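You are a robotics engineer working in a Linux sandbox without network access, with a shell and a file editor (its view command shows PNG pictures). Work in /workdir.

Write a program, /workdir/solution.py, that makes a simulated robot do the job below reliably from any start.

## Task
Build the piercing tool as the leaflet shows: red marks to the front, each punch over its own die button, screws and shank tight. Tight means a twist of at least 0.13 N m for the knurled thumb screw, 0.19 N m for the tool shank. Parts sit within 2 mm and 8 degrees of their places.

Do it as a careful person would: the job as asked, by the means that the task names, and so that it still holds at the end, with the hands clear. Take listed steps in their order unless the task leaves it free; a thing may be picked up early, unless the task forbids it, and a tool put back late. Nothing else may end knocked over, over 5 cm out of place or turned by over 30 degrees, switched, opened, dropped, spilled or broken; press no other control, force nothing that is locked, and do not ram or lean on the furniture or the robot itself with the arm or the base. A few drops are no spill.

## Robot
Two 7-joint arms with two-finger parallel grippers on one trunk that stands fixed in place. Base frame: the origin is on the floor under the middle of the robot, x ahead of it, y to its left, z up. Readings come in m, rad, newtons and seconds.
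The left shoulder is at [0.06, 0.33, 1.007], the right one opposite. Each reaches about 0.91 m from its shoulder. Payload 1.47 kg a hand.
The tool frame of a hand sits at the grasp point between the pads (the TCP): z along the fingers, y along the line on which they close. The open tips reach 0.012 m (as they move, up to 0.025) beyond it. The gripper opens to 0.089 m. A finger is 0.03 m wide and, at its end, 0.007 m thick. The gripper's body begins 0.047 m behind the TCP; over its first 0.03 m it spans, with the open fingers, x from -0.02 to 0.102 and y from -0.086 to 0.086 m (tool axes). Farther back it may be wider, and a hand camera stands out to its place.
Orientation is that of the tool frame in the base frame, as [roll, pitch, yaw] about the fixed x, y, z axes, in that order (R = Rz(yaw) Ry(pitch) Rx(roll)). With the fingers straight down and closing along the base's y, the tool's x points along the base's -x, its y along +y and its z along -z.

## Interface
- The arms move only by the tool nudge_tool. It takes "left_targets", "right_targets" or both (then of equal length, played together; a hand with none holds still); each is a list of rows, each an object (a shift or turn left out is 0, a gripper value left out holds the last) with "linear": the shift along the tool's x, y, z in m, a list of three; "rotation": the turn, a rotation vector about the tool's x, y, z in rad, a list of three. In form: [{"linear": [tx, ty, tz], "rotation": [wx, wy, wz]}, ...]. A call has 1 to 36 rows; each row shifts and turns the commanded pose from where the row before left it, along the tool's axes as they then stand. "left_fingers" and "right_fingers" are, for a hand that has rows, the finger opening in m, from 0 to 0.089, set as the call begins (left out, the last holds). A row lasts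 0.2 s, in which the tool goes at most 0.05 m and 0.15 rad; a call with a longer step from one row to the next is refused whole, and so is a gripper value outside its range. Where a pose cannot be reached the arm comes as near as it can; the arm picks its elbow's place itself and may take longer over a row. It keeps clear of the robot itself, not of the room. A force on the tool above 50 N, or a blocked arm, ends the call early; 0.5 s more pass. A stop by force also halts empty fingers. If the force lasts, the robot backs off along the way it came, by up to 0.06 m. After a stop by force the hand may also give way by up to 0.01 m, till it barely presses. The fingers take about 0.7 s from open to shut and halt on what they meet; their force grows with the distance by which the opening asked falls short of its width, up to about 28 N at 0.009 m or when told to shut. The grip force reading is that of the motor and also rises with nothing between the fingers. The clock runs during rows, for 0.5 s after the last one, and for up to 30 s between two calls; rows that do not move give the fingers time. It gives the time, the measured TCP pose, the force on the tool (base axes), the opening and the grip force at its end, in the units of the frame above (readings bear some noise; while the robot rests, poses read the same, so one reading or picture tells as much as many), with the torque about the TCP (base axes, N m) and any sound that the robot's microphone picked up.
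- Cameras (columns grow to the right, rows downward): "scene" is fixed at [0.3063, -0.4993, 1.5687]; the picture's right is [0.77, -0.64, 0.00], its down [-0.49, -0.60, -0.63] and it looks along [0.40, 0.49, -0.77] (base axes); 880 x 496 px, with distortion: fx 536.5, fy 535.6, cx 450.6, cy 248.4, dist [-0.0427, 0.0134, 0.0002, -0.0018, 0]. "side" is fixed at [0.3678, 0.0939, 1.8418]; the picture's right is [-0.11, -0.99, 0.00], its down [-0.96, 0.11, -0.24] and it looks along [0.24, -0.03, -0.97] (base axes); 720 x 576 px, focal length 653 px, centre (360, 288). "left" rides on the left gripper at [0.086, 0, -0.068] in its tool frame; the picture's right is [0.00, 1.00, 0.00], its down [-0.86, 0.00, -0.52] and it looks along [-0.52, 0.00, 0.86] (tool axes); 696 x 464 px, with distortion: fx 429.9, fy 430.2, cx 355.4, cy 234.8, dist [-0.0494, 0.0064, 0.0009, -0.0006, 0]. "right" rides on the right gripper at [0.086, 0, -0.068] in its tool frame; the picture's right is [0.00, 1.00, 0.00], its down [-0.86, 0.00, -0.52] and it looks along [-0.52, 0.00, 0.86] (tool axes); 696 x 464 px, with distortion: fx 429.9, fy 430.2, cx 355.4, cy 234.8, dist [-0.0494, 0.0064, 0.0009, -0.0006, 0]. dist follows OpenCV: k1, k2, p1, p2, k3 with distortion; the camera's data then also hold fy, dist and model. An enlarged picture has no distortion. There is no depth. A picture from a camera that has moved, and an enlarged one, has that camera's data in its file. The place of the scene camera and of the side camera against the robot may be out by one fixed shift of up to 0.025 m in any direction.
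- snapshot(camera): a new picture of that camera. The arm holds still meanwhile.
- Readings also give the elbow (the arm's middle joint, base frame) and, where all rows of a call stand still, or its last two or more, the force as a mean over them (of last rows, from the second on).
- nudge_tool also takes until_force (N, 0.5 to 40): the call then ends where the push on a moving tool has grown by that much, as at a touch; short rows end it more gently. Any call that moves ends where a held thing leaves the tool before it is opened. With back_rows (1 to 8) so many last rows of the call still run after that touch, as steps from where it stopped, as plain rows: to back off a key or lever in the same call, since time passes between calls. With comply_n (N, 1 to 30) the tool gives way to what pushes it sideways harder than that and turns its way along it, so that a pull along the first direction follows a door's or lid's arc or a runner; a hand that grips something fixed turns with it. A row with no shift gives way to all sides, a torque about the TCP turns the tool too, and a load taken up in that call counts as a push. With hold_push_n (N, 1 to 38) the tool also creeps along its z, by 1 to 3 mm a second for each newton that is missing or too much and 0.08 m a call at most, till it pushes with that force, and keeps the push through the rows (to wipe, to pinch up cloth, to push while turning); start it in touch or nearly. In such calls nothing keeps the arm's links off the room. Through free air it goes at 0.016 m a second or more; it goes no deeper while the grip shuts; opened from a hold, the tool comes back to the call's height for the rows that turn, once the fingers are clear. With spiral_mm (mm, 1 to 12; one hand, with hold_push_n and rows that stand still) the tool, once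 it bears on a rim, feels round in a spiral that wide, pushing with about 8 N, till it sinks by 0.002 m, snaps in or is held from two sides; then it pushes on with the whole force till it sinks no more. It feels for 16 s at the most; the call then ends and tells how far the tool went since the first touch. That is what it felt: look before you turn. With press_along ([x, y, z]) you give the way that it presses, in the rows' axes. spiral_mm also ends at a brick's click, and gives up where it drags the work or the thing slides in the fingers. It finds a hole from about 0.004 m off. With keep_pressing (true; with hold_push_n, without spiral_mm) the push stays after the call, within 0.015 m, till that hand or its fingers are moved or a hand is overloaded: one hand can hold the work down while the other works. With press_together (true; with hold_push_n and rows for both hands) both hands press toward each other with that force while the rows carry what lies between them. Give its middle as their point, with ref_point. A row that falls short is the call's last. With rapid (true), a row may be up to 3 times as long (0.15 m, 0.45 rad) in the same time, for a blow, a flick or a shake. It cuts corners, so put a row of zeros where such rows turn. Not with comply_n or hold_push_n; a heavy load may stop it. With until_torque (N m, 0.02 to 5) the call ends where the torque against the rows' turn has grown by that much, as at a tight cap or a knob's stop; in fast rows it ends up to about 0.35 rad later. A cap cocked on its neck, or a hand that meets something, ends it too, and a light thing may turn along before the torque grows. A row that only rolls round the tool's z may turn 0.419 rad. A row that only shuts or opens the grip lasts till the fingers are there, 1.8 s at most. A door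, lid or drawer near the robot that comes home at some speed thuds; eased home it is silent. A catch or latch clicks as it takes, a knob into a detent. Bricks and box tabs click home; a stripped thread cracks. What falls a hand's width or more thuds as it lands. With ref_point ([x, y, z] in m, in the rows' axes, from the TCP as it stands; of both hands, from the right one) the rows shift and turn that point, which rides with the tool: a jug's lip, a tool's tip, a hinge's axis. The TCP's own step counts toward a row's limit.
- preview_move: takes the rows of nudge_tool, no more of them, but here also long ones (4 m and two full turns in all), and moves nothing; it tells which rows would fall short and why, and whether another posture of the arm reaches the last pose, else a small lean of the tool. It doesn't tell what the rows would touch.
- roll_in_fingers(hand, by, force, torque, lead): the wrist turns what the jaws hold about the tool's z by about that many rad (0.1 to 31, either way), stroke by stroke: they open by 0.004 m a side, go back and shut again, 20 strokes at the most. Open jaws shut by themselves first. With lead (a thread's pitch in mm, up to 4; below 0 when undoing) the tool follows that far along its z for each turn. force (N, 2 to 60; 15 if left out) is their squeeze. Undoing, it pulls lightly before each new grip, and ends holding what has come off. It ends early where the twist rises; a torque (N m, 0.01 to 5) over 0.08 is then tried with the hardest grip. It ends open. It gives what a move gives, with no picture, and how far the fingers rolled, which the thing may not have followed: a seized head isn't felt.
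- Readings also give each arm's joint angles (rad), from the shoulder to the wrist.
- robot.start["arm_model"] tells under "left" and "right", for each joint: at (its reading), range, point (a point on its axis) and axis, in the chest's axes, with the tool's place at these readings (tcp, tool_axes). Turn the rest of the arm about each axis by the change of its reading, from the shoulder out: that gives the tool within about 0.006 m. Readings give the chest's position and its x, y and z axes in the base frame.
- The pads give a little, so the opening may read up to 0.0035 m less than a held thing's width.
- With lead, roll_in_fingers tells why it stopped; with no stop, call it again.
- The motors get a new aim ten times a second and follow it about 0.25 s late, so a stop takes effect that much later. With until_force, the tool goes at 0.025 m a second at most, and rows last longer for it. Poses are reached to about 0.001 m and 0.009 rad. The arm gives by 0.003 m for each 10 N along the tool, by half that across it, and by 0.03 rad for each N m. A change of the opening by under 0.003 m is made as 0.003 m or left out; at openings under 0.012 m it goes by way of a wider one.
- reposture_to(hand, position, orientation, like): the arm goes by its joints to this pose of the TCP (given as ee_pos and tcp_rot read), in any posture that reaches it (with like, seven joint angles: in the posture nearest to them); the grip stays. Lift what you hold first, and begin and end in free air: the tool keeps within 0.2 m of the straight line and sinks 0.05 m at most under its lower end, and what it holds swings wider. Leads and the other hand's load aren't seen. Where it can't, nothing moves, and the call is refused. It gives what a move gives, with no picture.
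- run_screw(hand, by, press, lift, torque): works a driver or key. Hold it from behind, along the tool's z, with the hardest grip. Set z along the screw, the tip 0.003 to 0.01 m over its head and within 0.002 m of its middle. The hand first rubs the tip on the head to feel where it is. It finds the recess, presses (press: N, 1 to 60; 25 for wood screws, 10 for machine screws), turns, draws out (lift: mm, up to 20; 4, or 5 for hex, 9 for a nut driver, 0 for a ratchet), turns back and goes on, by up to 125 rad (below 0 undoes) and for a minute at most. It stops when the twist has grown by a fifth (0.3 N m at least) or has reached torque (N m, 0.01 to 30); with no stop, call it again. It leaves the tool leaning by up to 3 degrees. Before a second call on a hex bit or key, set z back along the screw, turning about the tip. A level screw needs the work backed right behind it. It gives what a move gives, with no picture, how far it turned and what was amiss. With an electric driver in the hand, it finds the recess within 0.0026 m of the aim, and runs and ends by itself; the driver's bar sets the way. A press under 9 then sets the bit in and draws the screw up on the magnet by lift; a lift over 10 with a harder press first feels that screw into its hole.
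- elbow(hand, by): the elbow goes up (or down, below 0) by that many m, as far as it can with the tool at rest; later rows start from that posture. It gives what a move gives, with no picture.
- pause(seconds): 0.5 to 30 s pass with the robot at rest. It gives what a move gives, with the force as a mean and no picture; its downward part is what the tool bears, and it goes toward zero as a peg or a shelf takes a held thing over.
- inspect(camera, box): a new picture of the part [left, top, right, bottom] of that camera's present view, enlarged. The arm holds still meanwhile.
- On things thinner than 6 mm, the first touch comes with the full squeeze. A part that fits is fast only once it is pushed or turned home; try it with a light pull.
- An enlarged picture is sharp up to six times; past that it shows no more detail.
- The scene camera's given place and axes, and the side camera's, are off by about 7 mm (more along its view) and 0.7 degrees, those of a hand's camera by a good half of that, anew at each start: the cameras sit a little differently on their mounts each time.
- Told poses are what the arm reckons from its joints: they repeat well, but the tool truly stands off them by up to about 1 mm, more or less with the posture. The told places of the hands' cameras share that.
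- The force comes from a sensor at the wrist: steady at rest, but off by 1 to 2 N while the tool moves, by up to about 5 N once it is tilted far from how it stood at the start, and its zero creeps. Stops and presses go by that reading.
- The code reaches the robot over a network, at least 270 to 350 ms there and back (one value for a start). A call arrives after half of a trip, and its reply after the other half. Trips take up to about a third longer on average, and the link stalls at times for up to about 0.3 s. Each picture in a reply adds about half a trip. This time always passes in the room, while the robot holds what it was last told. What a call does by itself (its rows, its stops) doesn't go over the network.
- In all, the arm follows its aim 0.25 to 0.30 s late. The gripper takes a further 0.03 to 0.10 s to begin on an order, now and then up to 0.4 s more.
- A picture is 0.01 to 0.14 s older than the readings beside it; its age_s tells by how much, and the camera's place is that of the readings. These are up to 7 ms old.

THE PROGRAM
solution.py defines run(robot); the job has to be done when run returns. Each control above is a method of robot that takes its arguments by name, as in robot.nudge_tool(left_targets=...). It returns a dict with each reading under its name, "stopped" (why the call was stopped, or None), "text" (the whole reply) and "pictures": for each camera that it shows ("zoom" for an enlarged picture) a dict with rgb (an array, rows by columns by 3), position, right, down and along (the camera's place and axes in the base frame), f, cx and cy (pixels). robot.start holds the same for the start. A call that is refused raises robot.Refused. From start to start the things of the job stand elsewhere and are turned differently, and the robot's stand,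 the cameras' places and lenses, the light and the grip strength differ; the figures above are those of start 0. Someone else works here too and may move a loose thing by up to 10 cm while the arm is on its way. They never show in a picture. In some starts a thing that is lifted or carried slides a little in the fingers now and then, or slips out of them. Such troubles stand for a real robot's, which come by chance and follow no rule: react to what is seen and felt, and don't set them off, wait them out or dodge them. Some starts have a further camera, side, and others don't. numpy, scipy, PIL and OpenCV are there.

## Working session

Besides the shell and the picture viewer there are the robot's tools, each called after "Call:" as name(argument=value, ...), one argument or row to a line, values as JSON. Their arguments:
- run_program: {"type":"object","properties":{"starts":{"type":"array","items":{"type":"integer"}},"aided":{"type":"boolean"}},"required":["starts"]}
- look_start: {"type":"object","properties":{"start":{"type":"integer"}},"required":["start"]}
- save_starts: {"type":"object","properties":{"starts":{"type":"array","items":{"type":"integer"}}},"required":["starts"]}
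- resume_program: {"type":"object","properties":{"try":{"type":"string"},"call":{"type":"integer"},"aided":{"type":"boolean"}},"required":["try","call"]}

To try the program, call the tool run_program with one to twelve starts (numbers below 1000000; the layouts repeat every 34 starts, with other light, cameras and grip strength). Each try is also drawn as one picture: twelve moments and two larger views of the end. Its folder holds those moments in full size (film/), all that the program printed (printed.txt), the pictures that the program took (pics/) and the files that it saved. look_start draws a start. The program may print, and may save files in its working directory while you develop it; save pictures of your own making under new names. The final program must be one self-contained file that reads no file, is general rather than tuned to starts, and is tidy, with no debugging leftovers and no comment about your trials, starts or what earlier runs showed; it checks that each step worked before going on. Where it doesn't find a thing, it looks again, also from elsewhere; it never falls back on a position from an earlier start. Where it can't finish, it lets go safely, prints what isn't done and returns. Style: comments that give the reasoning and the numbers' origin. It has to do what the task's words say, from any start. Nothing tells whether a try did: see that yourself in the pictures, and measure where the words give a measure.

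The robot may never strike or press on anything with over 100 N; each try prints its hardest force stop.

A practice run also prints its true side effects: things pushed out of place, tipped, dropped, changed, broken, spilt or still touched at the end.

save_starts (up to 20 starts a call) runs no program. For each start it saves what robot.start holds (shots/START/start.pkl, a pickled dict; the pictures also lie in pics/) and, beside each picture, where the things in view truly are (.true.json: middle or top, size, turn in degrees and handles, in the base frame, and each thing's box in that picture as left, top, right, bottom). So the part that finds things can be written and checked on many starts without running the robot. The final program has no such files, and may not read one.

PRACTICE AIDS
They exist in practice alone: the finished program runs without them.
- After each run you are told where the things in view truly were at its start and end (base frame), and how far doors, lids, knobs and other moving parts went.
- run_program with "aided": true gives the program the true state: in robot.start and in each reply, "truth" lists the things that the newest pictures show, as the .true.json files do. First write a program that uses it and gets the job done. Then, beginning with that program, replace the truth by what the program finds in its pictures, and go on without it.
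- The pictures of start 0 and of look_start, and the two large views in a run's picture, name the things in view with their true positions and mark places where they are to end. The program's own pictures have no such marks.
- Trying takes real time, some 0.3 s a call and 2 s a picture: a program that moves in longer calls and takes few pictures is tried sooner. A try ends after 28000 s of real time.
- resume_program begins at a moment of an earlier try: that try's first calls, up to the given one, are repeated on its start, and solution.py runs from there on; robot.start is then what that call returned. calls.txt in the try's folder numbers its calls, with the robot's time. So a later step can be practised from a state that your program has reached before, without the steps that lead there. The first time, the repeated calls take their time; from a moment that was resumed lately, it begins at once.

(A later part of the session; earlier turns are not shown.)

View /workdir/v/screws.png

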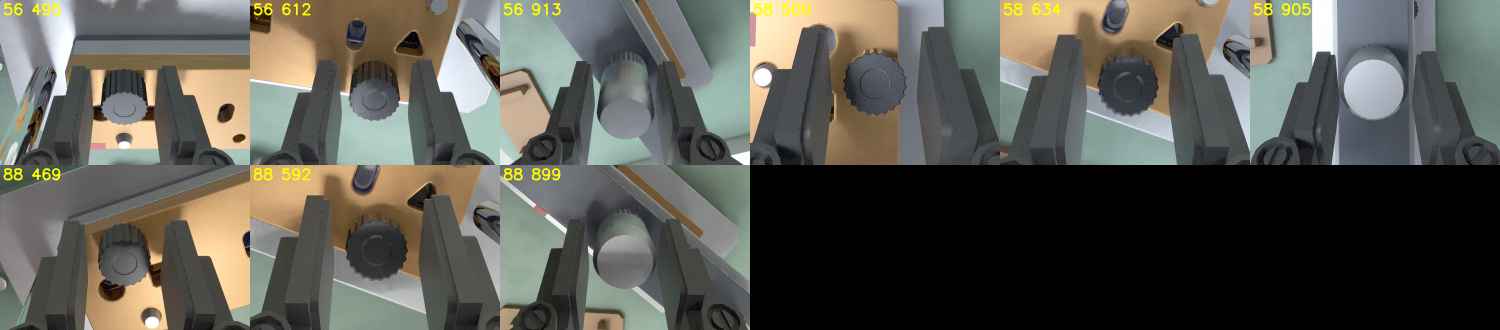

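```bash
cd /workdir && cat src/c_vision.py
```

```text
# ---------------------------------------------------------------- vision
# How far a first guess may be off, along (m) and about (rad) the thing's own axes.
FREE = (0.03, 0.03, 0.03, 0.5, 0.5, 0.5)
LEVEL = (0.03, 0.03, 0.03, 1e-4, 1e-4, 0.5)
# Widths of the search for edges (mm), round by round, from a rough and from a good guess.
SEARCH = (3, 3, 2, 2, 1.4, 1, 0.7, 0.5, 0.35, 0.3, 0.3)
REFINE = (1, 0.7, 0.5, 0.35, 0.25, 0.2, 0.2)


class View:
    """One picture with the camera that took it."""

    def __init__(self, picture, tool, mount, gap):
        self.tool, self.mount, self.gap = tool, mount, gap
        self.fingers = [solid.moved(tool) for solid in finger_solids(gap)]
        self.focal = np.array([picture['f'], picture.get('fy', picture['f'])])
        self.centre = np.array([picture['cx'], picture['cy']]) - 0.5
        self.lens = picture.get('dist', [0] * 5)
        self.rgb = picture['rgb'].astype(np.float32)
        # Edges are judged on a log scale, so that shade and exposure matter little;
        # the offset keeps the grain of dark areas down.
        self.tone = np.log(cv2.GaussianBlur(self.rgb, (0, 0), 0.8) + 25)

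    @property
    def camera(self):
        return self.tool @ self.mount

    def project(self, points):
        local = carry(inverse(self.camera), points)
        x, y = np.moveaxis(local[..., :2] / np.maximum(local[..., 2:], 1e-3), -1, 0)
        k1, k2, p1, p2, k3 = self.lens
        r2 = np.minimum(x * x + y * y, 2)
        scale = 1 + r2 * (k1 + r2 * (k2 + r2 * k3))
        bent = np.stack([x * scale + 2 * p1 * x * y + p2 * (r2 + 2 * x * x),
                         y * scale + 2 * p2 * x * y + p1 * (r2 + 2 * y * y)], -1)
        return bent * self.focal + self.centre

    def sees(self, points, hidden_by=()):
        """Which points lie in the picture with nothing known in front of them."""
        pixels, eye = self.project(points), self.camera[:3, 3]
        seen = ((pixels > 3) & (pixels < np.array(self.rgb.shape[1::-1]) - 4)).all(-1)
        for solid in hidden_by:
            seen &= ~solid.hides(eye, points, -0.2 * MM)
        return seen

    def colours(self, points):
        return sample(self.rgb, self.project(points)[None])[0]


def sample(image, pixels):
    pixels = pixels.astype(np.float32)
    return cv2.remap(image, pixels[..., 0], pixels[..., 1], cv2.INTER_LINEAR,
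                     borderMode=cv2.BORDER_REPLICATE)


def measure_edges(view, shape, frame, blur, hidden_by=()):
    """Look to either side of each visible edge point for the picture's edge.

    Returns the points, the directions across the line of sight in which they were
    searched, the distances to the edges found (m), how plain these are (0 to 1) and
    the loops that the points belong to.
    """
    eye = view.camera[:3, 3]
    points, tangents, loops = shape.edges(carry(inverse(frame), eye))
    points, tangents = carry(frame, points), tangents @ frame[:3, :3].T
    seen = view.sees(points, [s.moved(frame) for s in shape.solids] + list(hidden_by))
    points, tangents = points[seen], tangents[seen]
    across = unit(np.cross(tangents, points - eye))
    if not len(points):
        return points, across, np.zeros(0), np.zeros(0), loops[seen]
    pixel = np.median(np.linalg.norm(points - eye, axis=1)) / view.focal[0]
    blur = max(blur, pixel)
    step = max(0.7 * pixel, blur / 6)
    offsets = np.arange(-np.ceil(3 * blur / step), np.ceil(3 * blur / step) + 1) * step
    borders = np.r_[offsets - step / 2, offsets[-1] + step / 2]
    lines = points[:, None] + borders[:, None] * across[:, None]
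    tones = sum(sample(view.tone, view.project(lines + along * tangents[:, None]))
                for along in np.array([-1, 0, 1]) * max(1.5 * pixel, 0.3 * MM)) / 3
    # Change of tone over about the width of a sharp edge.
    change = np.linalg.norm(np.diff(tones, axis=1), axis=2) * max(1, 2.5 * pixel / step)
    # Peaks count, and a faint edge nearly as much as a strong one beside it.
    crest = (change / (ndimage.maximum_filter1d(change, 5, axis=1) + 1e-9)) ** 4
    plain = crest * change ** 2 / (change ** 2 + 0.15 ** 2)
    votes = plain * np.exp(-0.5 * (offsets / blur) ** 2)
    found = (votes ** 2 @ offsets) / ((votes ** 2).sum(1) + 1e-12)
    return points, across, found, votes.max(1), loops[seen]


# support: the share of the edge points that were found. surplus: how many more were found than missed.
# spread: the covariance of the pose in its own axes.
Fit = namedtuple('Fit', 'frame support surplus spread')


def fit(views, shape, frame, blurs, doubt=FREE, hidden_by=()):
    """Move a shape till its edges lie on those of the pictures.

    blurs: the widths of the search (mm), round by round. doubt: how far off the first
    guess may be along and about its own axes, or the covariance of that.
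    """
    spread = np.diag(np.square(doubt)) if np.ndim(doubt) == 1 else doubt
    result, prior, state = Fit(frame, 0.0, 0.0, spread), np.linalg.inv(spread), np.zeros(6)
    for blur in np.asarray(blurs) * MM:
        measured = [measure_edges(view, shape, frame, blur, view.fingers + list(hidden_by)) for view in views]
        points, across, found, plain, _ = map(np.concatenate, zip(*measured))
        if len(found) < 12:
            break
        rows = np.hstack([across @ frame[:3, :3], np.cross(points - frame[:3, 3], across) @ frame[:3, :3]])
        change = np.zeros(6)
        for _ in range(4):
            # Neighbouring points share their errors, so each counts as if it were 2 blurs off.
            weight = plain / (1 + ((found - rows @ change) / (0.5 * blur)) ** 2) / (2 * blur) ** 2
            spread = np.linalg.inv((rows.T * weight) @ rows + prior)
            change = spread @ ((rows.T * weight) @ found - prior @ state)
        state += change
        frame = changed(frame, change)
        result = Fit(frame, plain.mean(), (2 * plain - 1).sum(), spread)
    return result


def fit_around(view, shape, frame, doubt, hidden_by):
    """A fine fit from guesses up to 3 mm to any side, since long edges alone would hold a wrong one in place."""
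    shifts = [np.array([x, y, 0]) * MM for x, y in product((0, -3, -1.5, 1.5, 3), repeat=2)]
    fits = [fit([view], shape, frame @ pose(shift), SEARCH[4:] + (0.2,), doubt, hidden_by) for shift in shifts]
    # Points are counted, as their share also grows where a wrong shift hides the telling ones.
    # The count varies by about 6 by chance, and only more than that speaks against the first guess.
    return max(fits, key=lambda found: found.surplus + 6 * (found is fits[0]) - apart(frame, found.frame)[0] / MM)


def turned_to_lines(view, shape, frame):
    """A frame turned about its z till the shape's lines, each averaged along its length, look sharpest."""
    frames = [frame @ at_mm(yaw=yaw) for yaw in np.arange(-15, 15, 0.5) * DEG]
    total = 0
    for start, end in shape.lines:
        across = np.outer(np.arange(-0.6, 0.6, 0.07) * MM, unit(np.cross(EZ, end - start)))
        strip = np.linspace(start, end, 29)[2:-2, None] + across
        tones = np.array([sample(view.tone, view.project(carry(turned, strip))).mean(0) for turned in frames])
        sharpness = (np.diff(tones, axis=1) ** 2).sum((1, 2)) + 1e-9
        total += sharpness / sharpness.mean()
    return frames[np.argmax(total)] if shape.lines else frame


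def fit_near(view, shape, frame):
    """The best fit from guesses all round a frame, as a camera may be 10 mm off its place; or None.

    A true fit finds 0.7 to 0.95 of the edges, one that has slipped along the long ones about half.
    """
    if shape is PADS:
        view = copy(view)
        view.fingers = []
    fits = []
    for shift in sorted(product(range(-12, 13, 6), repeat=3), key=np.linalg.norm):
        fits.append(fit([view], shape, frame @ at_mm(*shift), SEARCH, (0.01,) * 3 + (0.02,) * 3))
        if fits[-1].support > 0.8:
            break
    return max((found for found in fits if found.support > 0.5), key=lambda found: found.support, default=None)


def shift_to_pads(view):
    """The view, with its camera shifted on the tool, in place, till it shows the open pads where they are."""
    pads = view.tool @ PADS_ON_TOOL
    found = fit_near(view, PADS, pads)
    if found:
        view.mount[:3, 3] += (pads - found.frame)[:3, 3] @ view.tool[:3, :3]
    return view


def calibrate(views, base):
    """Find where the camera of these views sits on its tool, in place, and return the base's pose.

    Each view shows the level base from another side, and the open pads at their known
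    place. Told poses are off by up to 1 mm and bevels blur the base's size, hence its
    distance, so every sighting is allowed that much for itself.
    """
    mount, sightings = views[0].mount, []
    for view, shape in product(views, (BASE, PADS)):
        found = fit_near(view, shape, base if shape is BASE else view.tool @ PADS_ON_TOOL)
        if found:
            sight = np.r_[carry(inverse(found.frame), view.camera[:3, 3]), 0, 0, 0] * 0.008
            slack = np.diag(np.square([0.5 * MM] * 3 + [DEG, DEG, 0.1 * DEG if shape is BASE else DEG]))
            weigh = np.linalg.cholesky(np.linalg.inv(found.spread + slack + np.outer(sight, sight))).T
            sightings.append((view.tool, inverse(view.camera) @ found.frame, shape is BASE, weigh))
    if sum(is_base for _, _, is_base, _ in sightings) < 2:
        raise Trouble('the base cannot be made out from close by')

    def poses(state):
        return changed(mount, state[:6]), changed(base, np.insert(state[6:], 3, [0, 0]))

    def misses(state):
        camera, place = poses(state)
        return np.concatenate([state[:6] / np.repeat([5 * MM, DEG], 3)] + [
            weigh @ difference(tool @ camera @ seen, place if is_base else tool @ PADS_ON_TOOL)
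            for tool, seen, is_base, weigh in sightings])
    mount[:], base = poses(least_squares(misses, np.zeros(10), loss='soft_l1', x_scale=MM).x)
    return base


def likeness(views, shape, frame, hidden_by=(), least=0.3, lenience=0.5):
    """How well the pictures bear out a shape at a pose, from 0 to 1.

    Every loop counts alike, since the plates differ only in some of their holes. A marked
    plate must show red at its mark. least: the share of the edges that must be in sight.
    lenience: the share of the face that may have another colour than its own.
    """
    edges, tints = [], {shape.hue: [], RED: []}
    for view in views:
        screens = view.fingers + list(hidden_by)
        edges.append(measure_edges(view, shape, frame, 0.6 * MM, screens)[3:])
        for hue, points in ((shape.hue, shape.face), (RED, shape.mark)):
            if hue is not None and points is not None:
                points = carry(frame, points)
                tints[hue] += list(hues(view.colours(points))[view.sees(points, screens), hue])
    plain, loops = map(np.concatenate, zip(*edges))
    if len(plain) < max(least * (~shape.under).sum(), 12):
        return 0.0
    numbers, counts = np.unique(loops, return_counts=True)
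    score = np.average([plain[loops == number].mean() for number in numbers], weights=np.minimum(counts, 16))
    return score * np.prod([min(1, lenience + np.mean(tint)) for tint in tints.values() if tint])


def hues(rgb):
    """How RED, WARM (brass, brown board), GREY, BLUE and BLACK colours are; the green table is none of these."""
    red, green, blue = np.moveaxis(np.log(rgb + 10), -1, 0)
    warm = np.clip((red - blue - 0.3) / 0.2, 0, 1)
    grey = np.clip((0.18 - green + (red + blue) / 2) / 0.1, 0, 1) * (1 - warm)
    return np.clip(np.stack([(red - green - 1.2 * np.abs(green - blue) - 0.2) / 0.3, warm, grey,
                             (blue - red - 0.35) / 0.2, grey * np.clip((100 - rgb.max(-1)) / 30, 0, 1)], -1), 0, 1)


class Plan:
    """Pictures redrawn as one map of the table, each spot from its steepest view.

    The map is true for what lies at one height, or that far above a relief. around: a
    spot to draw a small, fine map of from one picture, in which slanted sight is allowed for.
    """

    def __init__(self, views, height, relief=None, hidden_by=(), around=None):
        if around is None:
            self.cell, self.sight = 2 * MM, 100 * EZ
            x, y = np.meshgrid(np.arange(420, 1080) * MM, np.arange(-540, 700) * MM)
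        else:
            self.cell, self.sight = 0.8 * MM, views[0].camera[:3, 3] - np.r_[around, height]
            x, y = np.meshgrid(*np.add.outer(around, np.arange(-140, 140) * self.cell / 2))
        fine = np.stack([x, y, height + (relief.ground(x, y) if relief else 0 * x)], -1)
        self.points = (fine[::2, ::2] + fine[1::2, 1::2]) / 2
        layers, steepest = np.zeros(self.points.shape[:2] + (7,), np.float32), np.zeros(self.points.shape[:2])
        for view in views:
            # Edges are taken at twice the map's grain, with their direction as a doubled angle.
            pixels = view.project(fine)
            tone = sample(view.tone, pixels)
            slope = cv2.Sobel(tone, -1, 1, 0) / 4 + 1j * cv2.Sobel(tone, -1, 0, 1) / 4
            edge = (slope ** 2).sum(2)
            edge = edge / (np.abs(edge) + 0.09 ** 2)
            drawn = cv2.resize(np.dstack([edge.real, edge.imag, sample(view.rgb, pixels)]).astype(np.float32),
                               None, fx=0.5, fy=0.5, interpolation=cv2.INTER_AREA)
            steep = unit(view.camera[:3, 3] - self.points)[..., 2]
            better = steep > steepest
            better[better] = view.sees(self.points[better])
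            better[better] = view.sees(self.points[better], view.fingers + list(hidden_by))
            steepest[better], layers[better] = steep[better], np.hstack([drawn[better, :2], hues(drawn[better, 2:])])
        layers[..., 2 + RED] = cv2.dilate(layers[..., 2 + RED], np.ones((3, 3)))
        self.size = [2 * fft.next_fast_len(length // 2 + 25, True) for length in steepest.shape]
        self.spectra = fft.rfft2(np.moveaxis(cv2.GaussianBlur(layers, (0, 0), 0.7), 2, 0), self.size)

    def scores(self, shape, frame):
        """How well a shape suits each cell of the map, at a pose that is given from that cell."""
        def on_map(vectors):
            return vectors[:, :2] - vectors[:, 2:] * self.sight[:2] / self.sight[2]

        def cells(points):
            return np.rint(self.size[::-1] / np.array(2) - on_map(carry(frame, points)) / self.cell).astype(np.int32)

        def dots(points, weights):
            pattern = np.zeros(self.size, np.float32)
            np.add.at(pattern, tuple((cells(points)[:, ::-1] % self.size).T), weights / len(points))
            return pattern
        eye = carry(inverse(frame), self.sight)
        points, tangents = map(np.vstack, zip(shape.edges(eye)[:2], *shape.grain))
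        seen = ~np.any([solid.hides(eye, points, -0.2 * MM) for solid in shape.solids], 0)
        ways = on_map(tangents[seen] @ frame[:3, :3].T) @ [1, 1j]
        edge = -np.exp(2j * np.angle(ways)) * np.abs(ways) / np.abs(ways).mean()
        patterns = {0: dots(points[seen], edge.real), 1: dots(points[seen], edge.imag)}
        if shape.walls:
            # A small part has its colour all over, and what is round it has not; but much else is grey.
            body = np.zeros(self.size, np.uint8)
            for corners, *heights in shape.walls:
                ends = np.vstack([np.insert(corners, 2, z, 1) for z in heights]) * MM
                cv2.fillConvexPoly(body, cv2.convexHull(cells(ends)), 1)
            ring = cv2.dilate(body, np.ones((3, 3)), iterations=round(4 * MM / self.cell)) - body
            patterns[2 + shape.hue] = np.float32(0.4 * (shape.hue != GREY) * (body / body.sum() - ring / ring.sum()))
        else:
            patterns[2 + shape.hue] = dots(shape.face, 0.3)
        if shape.mark is not None:
            patterns[2 + RED] = dots(shape.mark, 0.15)
        scores = fft.irfft2(sum(self.spectra[layer] * fft.rfft2(patterns[layer]) for layer in patterns), self.size)
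        return fft.ifftshift(scores)[:self.points.shape[0], :self.points.shape[1]]


def matches(plans, shape, yaws, count, posture=None):
    """The likeliest poses of a shape on maps of one area. posture: from the map, which else cuts its top."""
    posture = pose(-shape.points[0] * EZ) if posture is None else posture
    found, best = [], []
    for frame in pose(axes=turn(np.outer(yaws * DEG, EZ))) @ posture:
        scores = sum(plan.scores(shape, frame) for plan in plans)
        for _ in range(max(3, count // 3)):
            _, score, _, cell = cv2.minMaxLoc(scores)
            cv2.circle(scores, cell, 8, -9, -1)
            found.append((score, shifted(frame, plans[0].points[cell[1], cell[0]])))
    for _, frame in sorted(found, key=lambda match: -match[0]):
        if len(best) < count and all(np.any(apart(frame, other) > (5 * plans[0].cell, 20 * DEG)) for other in best):
            best.append(frame)
    return best
```

```bash
cd /workdir && md5sum solution.py && wc solution.py && python3 dev/lint.py; ls runs | tail -15
```

```text
876b4c40e053006eef112cdbb937cecc  solution.py
  2544  18630 142097 solution.py
undefined []
074_start26
074_start27
075_start28
075_start29
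075_start30
076_start28
077_start31
077_start32
077_start33
078_start30
078_start32
079_start31
080_start56
080_start58
080_start88
```

Call:
run_program(
  starts=[120,110,144],
)

```text
start 120: the program ran to its end; ended at 1880 s after 885 calls; force stops 0; side effects: none; picture: runs/081_start120/film.png
truly, at the start (base frame, m): packing plate middle [0.561, 0.23, 0.761], turned -90.0 degrees; die plate middle [0.719, 0.092, 0.754], turned 100.0 degrees; stripper plate middle [0.692, 0.263, 0.763], turned -47.0 degrees; punch holder middle [0.828, 0.127, 0.768], turned 76.0 degrees; backing plate middle [0.559, 0.058, 0.762], turned -89.0 degrees; round die button middle [0.606, -0.31, 0.77], turned -98.0 degrees; round punch middle [0.665, -0.318, 0.772], turned -98.0 degrees; square die button middle [0.599, -0.36, 0.77], turned -98.0 degrees; square punch middle [0.658, -0.368, 0.772], turned -98.0 degrees; oblong die button middle [0.592, -0.409, 0.77], turned -98.0 degrees; oblong punch middle [0.651, -0.417, 0.772], turned -98.0 degrees; triangular die button middle [0.585, -0.459, 0.77], turned -98.0 degrees; triangular punch middle [0.644, -0.467, 0.772], turned -98.0 degrees; dowel pin middle [0.719, -0.326, 0.769], turned -98.0 degrees; die spring middle [0.779, -0.335, 0.792], turned -98.0 degrees; dowel pin middle [0.712, -0.376, 0.769], turned -98.0 degrees
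truly, at the end (base frame, m): packing plate middle [0.711, -0.07, 0.765], turned -90.0 degrees; die plate middle [0.711, -0.07, 0.774], turned -90.0 degrees; stripper plate middle [0.711, -0.07, 0.787], turned -90.0 degrees; punch holder middle [0.711, -0.07, 0.835], turned -90.0 degrees; backing plate middle [0.711, -0.07, 0.842], turned -90.0 degrees; round die button middle [0.712, -0.027, 0.774], turned -87.0 degrees; round punch middle [0.711, -0.027, 0.812], turned -93.0 degrees; square die button middle [0.712, -0.05, 0.774], turned -90.0 degrees; square punch middle [0.711, -0.05, 0.812], turned -91.0 degrees; oblong die button middle [0.712, -0.09, 0.774], turned -89.0 degrees; oblong punch middle [0.71, -0.09, 0.812], turned -90.0 degrees; triangular die button middle [0.712, -0.112, 0.774], turned -89.0 degrees; triangular punch middle [0.71, -0.113, 0.812], turned -90.0 degrees; dowel pin middle [0.692, -0.039, 0.774], turned -87.0 degrees; die spring middle [0.711, 0.008, 0.79], turned -95.0 degrees; dowel pin middle [0.73, -0.119, 0.774], turned -143.0 degrees
packing plate: it has moved in the fingers
The piercing tool is built.

start 110: the program ran to its end; ended at 1725 s after 566 calls; force stops 0; side effects: none; picture: runs/081_start110/film.png
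truly, at the start (base frame, m): packing plate middle [0.553, 0.427, 0.761], turned -98.0 degrees; die plate middle [0.638, 0.414, 0.764], turned -98.0 degrees; stripper plate middle [0.891, 0.412, 0.746], turned 90.0 degrees; punch holder middle [0.74, 0.471, 0.771], turned 75.0 degrees; backing plate middle [0.561, 0.101, 0.762], turned -82.0 degrees; round die button middle [0.596, -0.134, 0.77], turned -84.0 degrees; round punch middle [0.655, -0.128, 0.772], turned -84.0 degrees; square die button middle [0.602, -0.184, 0.77], turned -84.0 degrees; square punch middle [0.66, -0.178, 0.772], turned -84.0 degrees; oblong die button middle [0.607, -0.234, 0.77], turned -84.0 degrees; oblong punch middle [0.666, -0.228, 0.772], turned -84.0 degrees; triangular die button middle [0.612, -0.284, 0.77], turned -84.0 degrees; triangular punch middle [0.671, -0.277, 0.772], turned -84.0 degrees; dowel pin middle [0.71, -0.122, 0.769], turned -84.0 degrees; die spring middle [0.769, -0.116, 0.792], turned -84.0 degrees; dowel pin middle [0.715, -0.172, 0.769], turned -84.0 degrees
truly, at the end (base frame, m): packing plate middle [0.711, 0.13, 0.765], turned -90.0 degrees; die plate middle [0.711, 0.129, 0.774], turned -90.0 degrees; stripper plate middle [0.623, 0.097, 0.746], turned 97.0 degrees; punch holder middle [0.74, 0.471, 0.771], turned 75.0 degrees; backing plate middle [0.56, 0.102, 0.762], turned -82.0 degrees; round die button middle [0.712, 0.173, 0.774], turned -88.0 degrees; round punch middle [0.655, -0.128, 0.772], turned -84.0 degrees; square die button middle [0.712, 0.149, 0.774], turned -91.0 degrees; square punch middle [0.66, -0.178, 0.772], turned -84.0 degrees; oblong die button middle [0.712, 0.109, 0.774], turned -92.0 degrees; oblong punch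 middle [0.666, -0.228, 0.772], turned -84.0 degrees; triangular die button middle [0.712, 0.087, 0.774], turned -92.0 degrees; triangular punch middle [0.671, -0.277, 0.772], turned -84.0 degrees; dowel pin middle [0.692, 0.161, 0.774], turned -90.0 degrees; die spring middle [0.769, -0.116, 0.792], turned -84.0 degrees; dowel pin middle [0.73, 0.081, 0.774], turned -91.0 degrees
stripper plate: it slipped out of the fingers
stripper plate: it was not found
stripper plate: it was not found
stripper plate: it was not found
stripper plate: it was not found
stripper plate: it was not found
stripper plate: it was not found
stripper plate: it was not found
Not done: stripper plate, left thumb screw, right thumb screw, left die spring, right die spring, punch holder, round punch, square punch, oblong punch, triangular punch, backing plate, tool shank

start 144: the program ran to its end; ended at 1923 s after 850 calls; force stops 0; side effects: none; picture: runs/081_start144/film.png
truly, at the start (base frame, m): packing plate middle [0.553, 0.427, 0.761], turned -98.0 degrees; die plate middle [0.638, 0.414, 0.764], turned -98.0 degrees; stripper plate middle [0.891, 0.412, 0.746], turned 90.0 degrees; punch holder middle [0.74, 0.471, 0.771], turned 75.0 degrees; backing plate middle [0.561, 0.101, 0.762], turned -82.0 degrees; round die button middle [0.596, -0.134, 0.77], turned -84.0 degrees; round punch middle [0.655, -0.128, 0.772], turned -84.0 degrees; square die button middle [0.602, -0.184, 0.77], turned -84.0 degrees; square punch middle [0.66, -0.178, 0.772], turned -84.0 degrees; oblong die button middle [0.607, -0.234, 0.77], turned -84.0 degrees; oblong punch middle [0.666, -0.228, 0.772], turned -84.0 degrees; triangular die button middle [0.612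, -0.284, 0.77], turned -84.0 degrees; triangular punch middle [0.671, -0.277, 0.772], turned -84.0 degrees; dowel pin middle [0.71, -0.122, 0.769], turned -84.0 degrees; die spring middle [0.769, -0.116, 0.792], turned -84.0 degrees; dowel pin middle [0.715, -0.172, 0.769], turned -84.0 degrees
truly, at the end (base frame, m): packing plate middle [0.711, 0.13, 0.765], turned -90.0 degrees; die plate middle [0.711, 0.13, 0.774], turned -90.0 degrees; stripper plate middle [0.712, 0.13, 0.787], turned -90.0 degrees; punch holder middle [0.711, 0.13, 0.835], turned -90.0 degrees; backing plate middle [0.711, 0.13, 0.842], turned -90.0 degrees; round die button middle [0.713, 0.173, 0.774], turned -90.0 degrees; round punch middle [0.711, 0.174, 0.812], turned -91.0 degrees; square die button middle [0.712, 0.15, 0.774], turned -90.0 degrees; square punch middle [0.711, 0.15, 0.812], turned -90.0 degrees; oblong die button middle [0.712, 0.109, 0.774], turned -94.0 degrees; oblong punch middle [0.711, 0.11, 0.812], turned -90.0 degrees; triangular die button middle [0.712, 0.087, 0.774], turned -89.0 degrees; triangular punch middle [0.711, 0.087, 0.812], turned -90.0 degrees; dowel pin middle [0.692, 0.161, 0.774], turned -91.0 degrees; die spring middle [0.712, 0.208, 0.79], turned -90.0 degrees; dowel pin middle [0.73, 0.081, 0.774], turned -90.0 degrees
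left thumb screw: it has moved in the fingers
The piercing tool is built.
```

```bash
cd /workdir && md5sum solution.py && ls runs/081_start110 runs/081_start110/film && cat runs/081_start110/printed.txt && ls runs/081_start110/pics | wc -l && wc -l runs/081_start110/calls.txt && ls src dev
```

```text
876b4c40e053006eef112cdbb937cecc  solution.py
runs/081_start110:
calls.txt
film
film.png
pics
printed.txt
solution.py

runs/081_start110/film:
00_0s.png
01_63s.png
02_131s.png
03_215s.png
04_297s.png
05_416s.png
06_575s.png
07_807s.png
08_1052s.png
09_1308s.png
10_1533s.png
11_1725s.png
stripper plate: it slipped out of the fingers
stripper plate: it was not found
stripper plate: it was not found
stripper plate: it was not found
stripper plate: it was not found
stripper plate: it was not found
stripper plate: it was not found
stripper plate: it was not found
Not done: stripper plate, left thumb screw, right thumb screw, left die spring, right die spring, punch holder, round punch, square punch, oblong punch, triangular punch, backing plate, tool shank
412
566 runs/081_start110/calls.txt
dev:
addlay.py
brief.sh
btn.pkl
build.sh
common.py
dry.py
dryall.sh
e1.py
e10.py
e11.py
e12.py
e13.py
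e14.py
e15.py
e16.py
e17.py
e2.py
e20.py
e21.py
e22.py
e23.py
e24.py
e25.py
e26.py
e27.py
e28.py
e29.py
e3.py
e30.py
e4.py
e5.py
e6.py
e7.py
e8.py
e9.py
ed.py
falls.py
final.sh
final_061.py
final_063.py
fuzzmove.py
h.py
k1.py
kin0.py
knurl.py
layouts.pkl
lib0.py
lint.py
m1.py
m10.py
m11.py
m12.py
m13.py
m14.py
m15.py
m16.py
m17.py
m18.py
m19.py
m2.py
m20.py
m21.py
m22.py
m23.py
m24.py
m25.py
m26.py
m27.py
m28.py
m29.py
m3.py
m30.py
m31.py
m32.py
m33.py
m34.py
m35.py
m36.py
m37.py
m38.py
m39.py
m4.py
m40.py
m41.py
m42.py
m43.py
m44.py
m45.py
m46.py
m47.py
m48.py
m49.py
m5.py
m50.py
m6.py
m60.py
m61.py
m62.py
m63.py
m64.py
m65.py
m66.py
m67.py
m68.py
m69.py
m7.py
m70.py
m71.py
m72.py
m73.py
m74.py
m8.py
m80.py
m81.py
m82.py
m83.py
m84.py
m85.py
m86.py
m87.py
m88.py
m89.py
m9.py
m90.py
m91.py
m92.py
m93.py
m94.py
mont.py
p.py
src_027
src_030
src_040
src_041
src_042
src_044
src_046
src_048
src_050
src_051
src_056
src_057
src_058
src_060
src_061
src_063
src_066
src_074
src_075
st.py
state.sh
sum.sh
threads.py
true35.pkl
true41.pkl

src:
a_geometry.py
b_parts.py
c_vision.py
d_arm.py
e_grips.py
f_scene.py
g_plans.py
h_job.py
```

View /workdir/runs/081_start110/film.png

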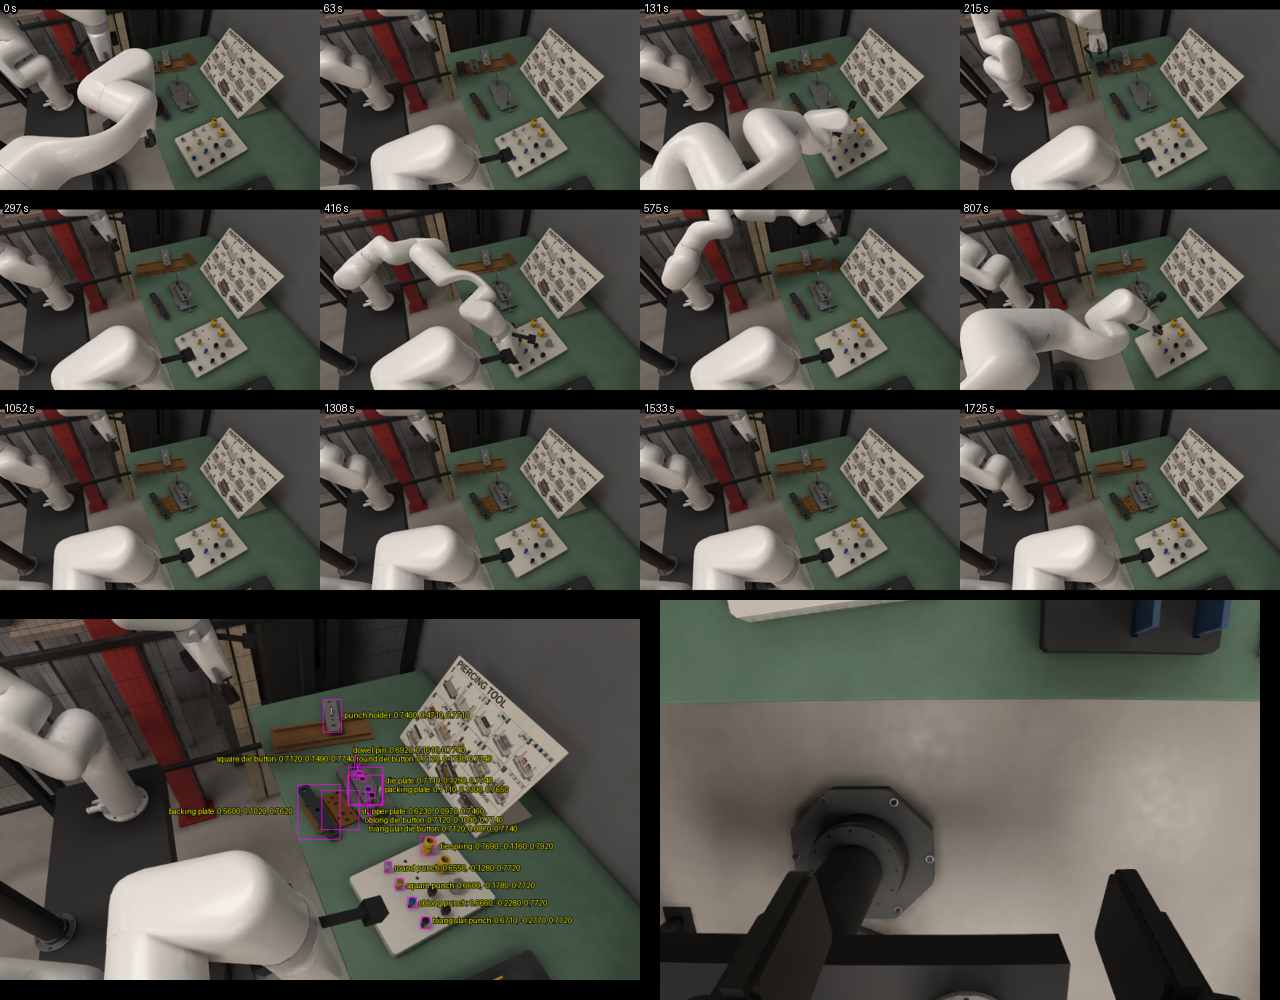

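```bash
cd /workdir && wc -l src/* && cat src/f_scene.py
```

```text
   237 src/a_geometry.py
   219 src/b_parts.py
   313 src/c_vision.py
   308 src/d_arm.py
   157 src/e_grips.py
   233 src/f_scene.py
   425 src/g_plans.py
   679 src/h_job.py
  2571 total


# ---------------------------------------------------------------- the scene
# Where a part is to be put: as in Part, and with no guide for a bare spot.
Place = namedtuple('Place', 'frame guide entry drop')
Match = namedtuple('Match', 'score frame')
# A plate may lean on a rail with a long side or with one end; its top is about 10 mm over its origin.
LEANS = [turned_about(pose(), EZ * 10 * MM, lean * DEG) for lean in (0 * EX, 22 * EX, -22 * EX, 11 * EY, -11 * EY)]
# The table's front edge is this far before the base's middle.
FRONT_EDGE = 0.225
# What lies against a wall may seem to be in it, by less than one of these shifts.
NUDGES = pose(3 * MM * np.array([EX, -EX, EY, -EY]))
# The doubt about what stands flat on the table.
ON_TABLE = (0.01, 0.01, 1e-5, 1e-5, 1e-5, 0.1)


class Scene:
    """What is known of the table and of the things on it."""

    def __init__(self):
        self.parts = leaflet_steps()
        fixtures = [Thing(*named) for named in (('base', BASE), ('tray', TRAY), ('stand', STAND), ('leaflet', LEAFLET))]
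        # The rack lies loose on the table; its seat is where it is first found.
        self.rack = Part('rack', RACK, rail_grips(), (), None, 0, 0)
        self.things = {thing.name: thing for thing in fixtures + [self.rack] + self.parts}
        self.base = self.things['base']
        # Till the base has told the table's height, the usual one of a bench serves.
        self.table = 0.74

    def solids(self, *without):
        return [solid for thing in self.things.values() if thing not in without for solid in thing.solids]

    def screens(self, *without):
        """What blocks the view: the solids, a little lower, so that parts flush with them still show."""
        return [Solid(solid.frame, solid.half - EZ * 1.5 * MM, solid.round) for solid in self.solids(*without)]

    def relief(self, *without):
        return Relief(self.solids(*without), self.table)

    def skyline(self, *without):
        """The relief to travel over, as if the tallest loose thing could be anywhere."""
        # That is a spring on the tray; before the survey, reckon with the pillars' height.
        known = self.things['tray'].frame is not None
        floor = TRAY_HEIGHT + 56 if known else BASE_HEIGHT + PILLAR_HEIGHT
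        return Relief(self.solids(*without), self.table + floor * MM)

    def is_on_table(self, point):
        """Whether a point is over the table and before the leaflet."""
        ahead, left = point[:2] - self.base.frame[:2, 3]
        leaflet = self.things['leaflet']
        return ahead > -FRONT_EDGE and left < FENCE and all(
            solid.distance(point) > 15 * MM for solid in leaflet.solids)

    def seat_of(self, part):
        """Where a part belongs, going by the thing that it is lined up with."""
        guide = self.things[part.guide]
        frame = guide.frame @ (part.seat if guide is self.base else inverse(guide.seat) @ part.seat)
        return Place(frame, guide, part.entry, part.drop)

    def tray_place(self, part):
        tray, place = self.things['tray'], TRAY_PLACES[part.name]
        return Place(tray.frame @ at_mm(*place), tray, -place[2] * MM, -place[2] * MM / 2)

    def places(self, part):
        """Its seat, and its place on the tray if it has one."""
        on_tray = not part.is_plate and self.things['tray'].frame is not None
        return [self.seat_of(part)] + ([self.tray_place(part)] if on_tray else [])

    def is_seated(self, part):
        """Whether a part's frame is at its seat, or down the thread from there, as nearly as pictures can tell."""
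        step = difference(self.seat_of(part).frame, part.frame)
        return (np.hypot(*step[:2]) < 3 * MM and -part.thread - 3 * MM < step[2] < 3 * MM
                and tilt_of(part.frame) < 4 * DEG and abs(wrap(step[5], 2 * np.pi / part.turns)) < 15 * DEG)

    def settled(self, part, frame):
        """A small part's pose, with what a picture tells poorly taken from the hole or the ground that bears it."""
        for place in self.places(part):
            x, y, z = carry(inverse(place.frame), carry(frame, part.shape.middle)) - part.shape.middle
            if np.hypot(x, y) < 3 * MM and z < place.entry - 3 * MM and tilt_of(frame) < 8 * DEG:
                return place.frame @ pose([x, y, max(z, -part.thread)])
        # Of two ends that are alike, the one toward the robot serves as the top.
        if part.reversible and frame[0, 2] > 0 and tilt_of(frame) > 30 * DEG:
            frame = turned_about(frame, carry(frame, part.shape.middle), np.pi * frame[:3, 1])
        rise = self.relief(part).rise(NUDGES @ frame, part.shape.skin, 0).min()
        return shifted(frame, EZ * rise * (abs(rise) < 2.5 * MM))

    def candidates(self, views, plans, shape, doubt, hidden_by=(), guesses=(), starts=(pose(),)):
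        """Poses of a shape that the pictures bear out, the best first, each with its likeness."""
        yaws = np.arange(-180, 0 if shape.mark is None else 180, 4)
        guesses = [*guesses] + [frame for plan in plans for frame in matches([plan], shape, yaws, 3)]
        frames = [fit(views, shape, frame @ start, SEARCH, doubt, hidden_by).frame
                  for frame, start in product(guesses, starts)]
        return sorted((Match(likeness(views, shape, frame, hidden_by), frame) for frame in frames),
                      key=lambda match: -match.score)

    def find_base(self, views):
        for lift in (0, -0.03, 0.03):
            plan = Plan(views, self.table + BASE_HEIGHT * MM + lift)
            score, frame = self.candidates(views, [plan], BASE, LEVEL)[0]
            if score > 0.5:
                self.base.frame = frame
                return True
        return False

    def find_plates(self, views):
        """Give each loose plate the place that suits it best, and no place to two things."""
        plates = [part for part in self.parts if part.is_plate and not part.seated]
        # Their tops are about 13 mm above the table, or 27 mm on the rails.
        plans = [Plan(views, self.table + height * MM) for height in (13, 27)]
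        found = [(score, frame, plate) for plate in plates for score, frame in
                 self.candidates(views, plans, plate.shape, (0.01,) * 3 + (0.3, 0.15, 0.1), starts=LEANS)]
        for score, frame, plate in sorted(found, key=lambda match: -match[0]):
            others = [part.frame for part in self.parts if part.frame is not None and part not in plates]
            if plate in plates and score > 0.35 and all(apart(frame, other)[0] > 30 * MM for other in others):
                plate.frame = frame
                plates.remove(plate)

    def find_rack(self, views):
        """Plates may hide most of the rack; at first, the packing plate waits on its front end."""
        guess, packing = self.rack.frame, self.things['packing plate'].frame
        if guess is None and packing is not None:
            guess = on_floor(packing, self.table) @ at_mm(y=128)
        plates = [solid for part in self.parts for solid in part.solids]
        self.rack.frame = self.candidates(views, [Plan(views, self.table + 6 * MM)], RACK, ON_TABLE, plates,
                                          [guess] * (guess is not None), [at_mm(x) for x in (0, -5, 5)])[0].frame

    def find_tray(self, views):
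        """Find the tray, and with it the small parts that still wait on it."""
        tray = self.things['tray']
        plan = Plan(views, self.table + TRAY_HEIGHT * MM)
        score, frame = self.candidates(views, [plan], TRAY, ON_TABLE)[0]
        if score < 0.5:
            return

        def springs_show(way):
            tops = carry(way, np.array([np.add(place, (10, 0, 54)) * MM for name, place in TRAY_PLACES.items()
                                        if 'spring' in name]))
            return sum((hues(view.colours(tops))[:, WARM] * view.sees(tops)).sum() for view in views)
        # Its outline is the same both ways round; the yellow springs tell the rear.
        tray.frame = max((frame, frame @ at_mm(yaw=np.pi)),
                         key=springs_show if tray.frame is None else lambda way: -apart(way, tray.frame)[1])
        for part in self.parts:
            if part.on_tray:
                part.frame = self.tray_place(part).frame

    def find_fixtures(self, views):
        """Find the things that the hands only have to keep clear of."""
        backing = self.things['backing plate']
        if backing.frame is not None:
            under = on_floor(backing.frame, self.table)
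            self.things['stand'].frame = fit(views, STAND, under, SEARCH, np.divide(ON_TABLE, 3), backing.solids).frame
        feet = matches([Plan(views, self.table + 6 * MM)], LEAFLET, np.arange(-130, -50, 1.5), 5)
        self.things['leaflet'].frame = next((foot for foot in feet if foot[0, 3] > self.base.frame[0, 3]), None)

    def expected(self, part):
        """Poses that a part may well have: where it was, in its seat or stuck on the way in, or on the tray."""
        frames = [shifted(place.frame, EZ * height) for place in self.places(part)
                  for height in np.arange(-part.thread, place.entry + MM, 5 * MM)]
        return frames + [part.frame] * (part.frame is not None)

    def rate(self, views, part, guesses, blurs, leaning_=False):
        """Fit a part from each guess. Returns scores and poses, the best first.

        What floats, or is sunk in other things, scores less, unless the part is expected there.
        So does what is partly out of the pictures, or where the part was felt for in vain.
        """
        relief, hidden, expected = self.relief(part), self.screens(part), np.array(self.expected(part))
        doubt = (8 * MM,) * 3 + (0.2,) * 3 if part.is_plate or leaning_ else (5 * MM, 5 * MM, 1.5 * MM, 0.05, 0.05, 0.2)
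        rated = []
        for guess in guesses:
            frame = fit(views, part.shape, guess, blurs, spread_about(guess, part.shape.middle, doubt), hidden).frame
            rises = relief.rise(NUDGES @ frame, part.shape.skin, 0)
            amiss = abs(rises).min()
            if leaning_:
                # It may be in a hole, which the relief does not have; with more freedom, more is asked of it.
                amiss = max(-rises.max(), 0) + 4.5 * MM
            elif tilt_of(frame) < 15 * DEG and np.linalg.norm(expected[:, :3, 3] - frame[:3, 3], axis=1).min() < 4 * MM:
                amiss = 0
            score = likeness(views, part.shape, frame, hidden, lenience=0.5 if part.is_plate else 0.15)
            score *= min(1, 0.15 + np.mean([view.sees(carry(frame, part.shape.face)) for view in views]))
            ghosts = sum(np.linalg.norm(carry(frame, part.shape.middle) - spot) < 10 * MM for spot in part.ghosts)
            rated.append(Match(score - np.clip(50 * amiss - 0.15, 0, 0.35) - 0.12 * ghosts, frame))
        return sorted(rated, key=lambda match: -match.score)

    def suspects(self, view, part):
        """Where one wide picture suggests that a moved or fallen part may be, the likeliest first."""
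        guesses, relief = [], self.relief(part)
        if part.is_plate:
            # On the table, on rails, on the base or across the pins.
            for height in (13, 27, 40, 60):
                found = matches([Plan([view], self.table + height * MM)], part.shape, np.arange(0, 360, 4), 3)
                guesses += [frame @ lean for frame, lean in product(found, LEANS)]
        else:
            for tilt in (part.lies, 0 if part.stands else 180):
                # Its plainest outline is that of its body or head: the sides if it lies, else the top.
                posture, lying = part.posture(tilt), tilt == part.lies
                heights = carry(posture, part.shape.solids[0].surface(np.inf))[:, 2]
                level = heights.mean() if lying else heights.max()
                guesses += matches([Plan([view], level, relief, self.solids(part))], part.shape,
                                   np.arange(0, 360, 7.5 if lying else 90), 40, shifted(posture, -EZ * level))
        guesses = [frame for frame in guesses if self.is_on_table(carry(frame, part.shape.middle))]
        spots = []
        for score, frame in self.rate([view], part, guesses + self.expected(part), SEARCH):
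            middle = carry(frame, part.shape.middle)
            if score > 0.25 and all(np.linalg.norm(middle - spot) > 25 * MM for spot in spots):
                spots.append(middle)
                yield frame

    def identify(self, views, part, suspect):
        """The score and the pose of a part at or near a suspect in close views, however it lies or stands."""
        middle = carry(suspect, part.shape.middle)
        guesses = [suspect] + [frame for frame in self.expected(part) if apart(frame, suspect)[0] < 20 * MM]
        if part.is_plate:
            guesses += [suspect @ lean for lean in LEANS[1:]]
        else:
            ground = carry(suspect, part.shape.skin)[:, 2].min()
            plans = [Plan([view], ground + 8 * MM, None, self.screens(part), middle[:2]) for view in views]
            for tilt, roll in part.rests:
                yaws = np.arange(0, 360, 6) if tilt % 180 else np.arange(0, 360 / part.turns, 12)
                guesses += matches(plans, part.shape, yaws, 3, shifted(part.posture(tilt, roll), -EZ * 8 * MM))
        return self.rate(views, part, guesses, SEARCH[2:] if part.is_plate else REFINE)[0]

    def identify_leaning(self, views, part, suspect):
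        """The same for a small part that leans on something or is jammed in a hole; this takes several views."""
        middle, guesses = carry(suspect, part.shape.middle), []
        for lift in (-8 * MM, 0, 8 * MM):
            plans = [Plan([view], middle[2] + lift, None, self.screens(part), middle[:2]) for view in views]
            for tilt in (15, 35, 55, 73, 107, 125, 145, 165)[:4 if part.reversible else 8]:
                posture = pose(axes=turn(tilt * DEG * EY)) @ pose(-part.shape.middle)
                guesses += matches(plans, part.shape, np.arange(0, 360, 10), 2, posture)
        guesses = [frame @ at_mm(yaw=roll * DEG) for _, frame in self.rate(views, part, guesses, SEARCH[4:], True)[:3]
                   for roll in np.arange(0, 360 / part.turns, 30)]
        return self.rate(views, part, guesses, REFINE, True)[0]
```

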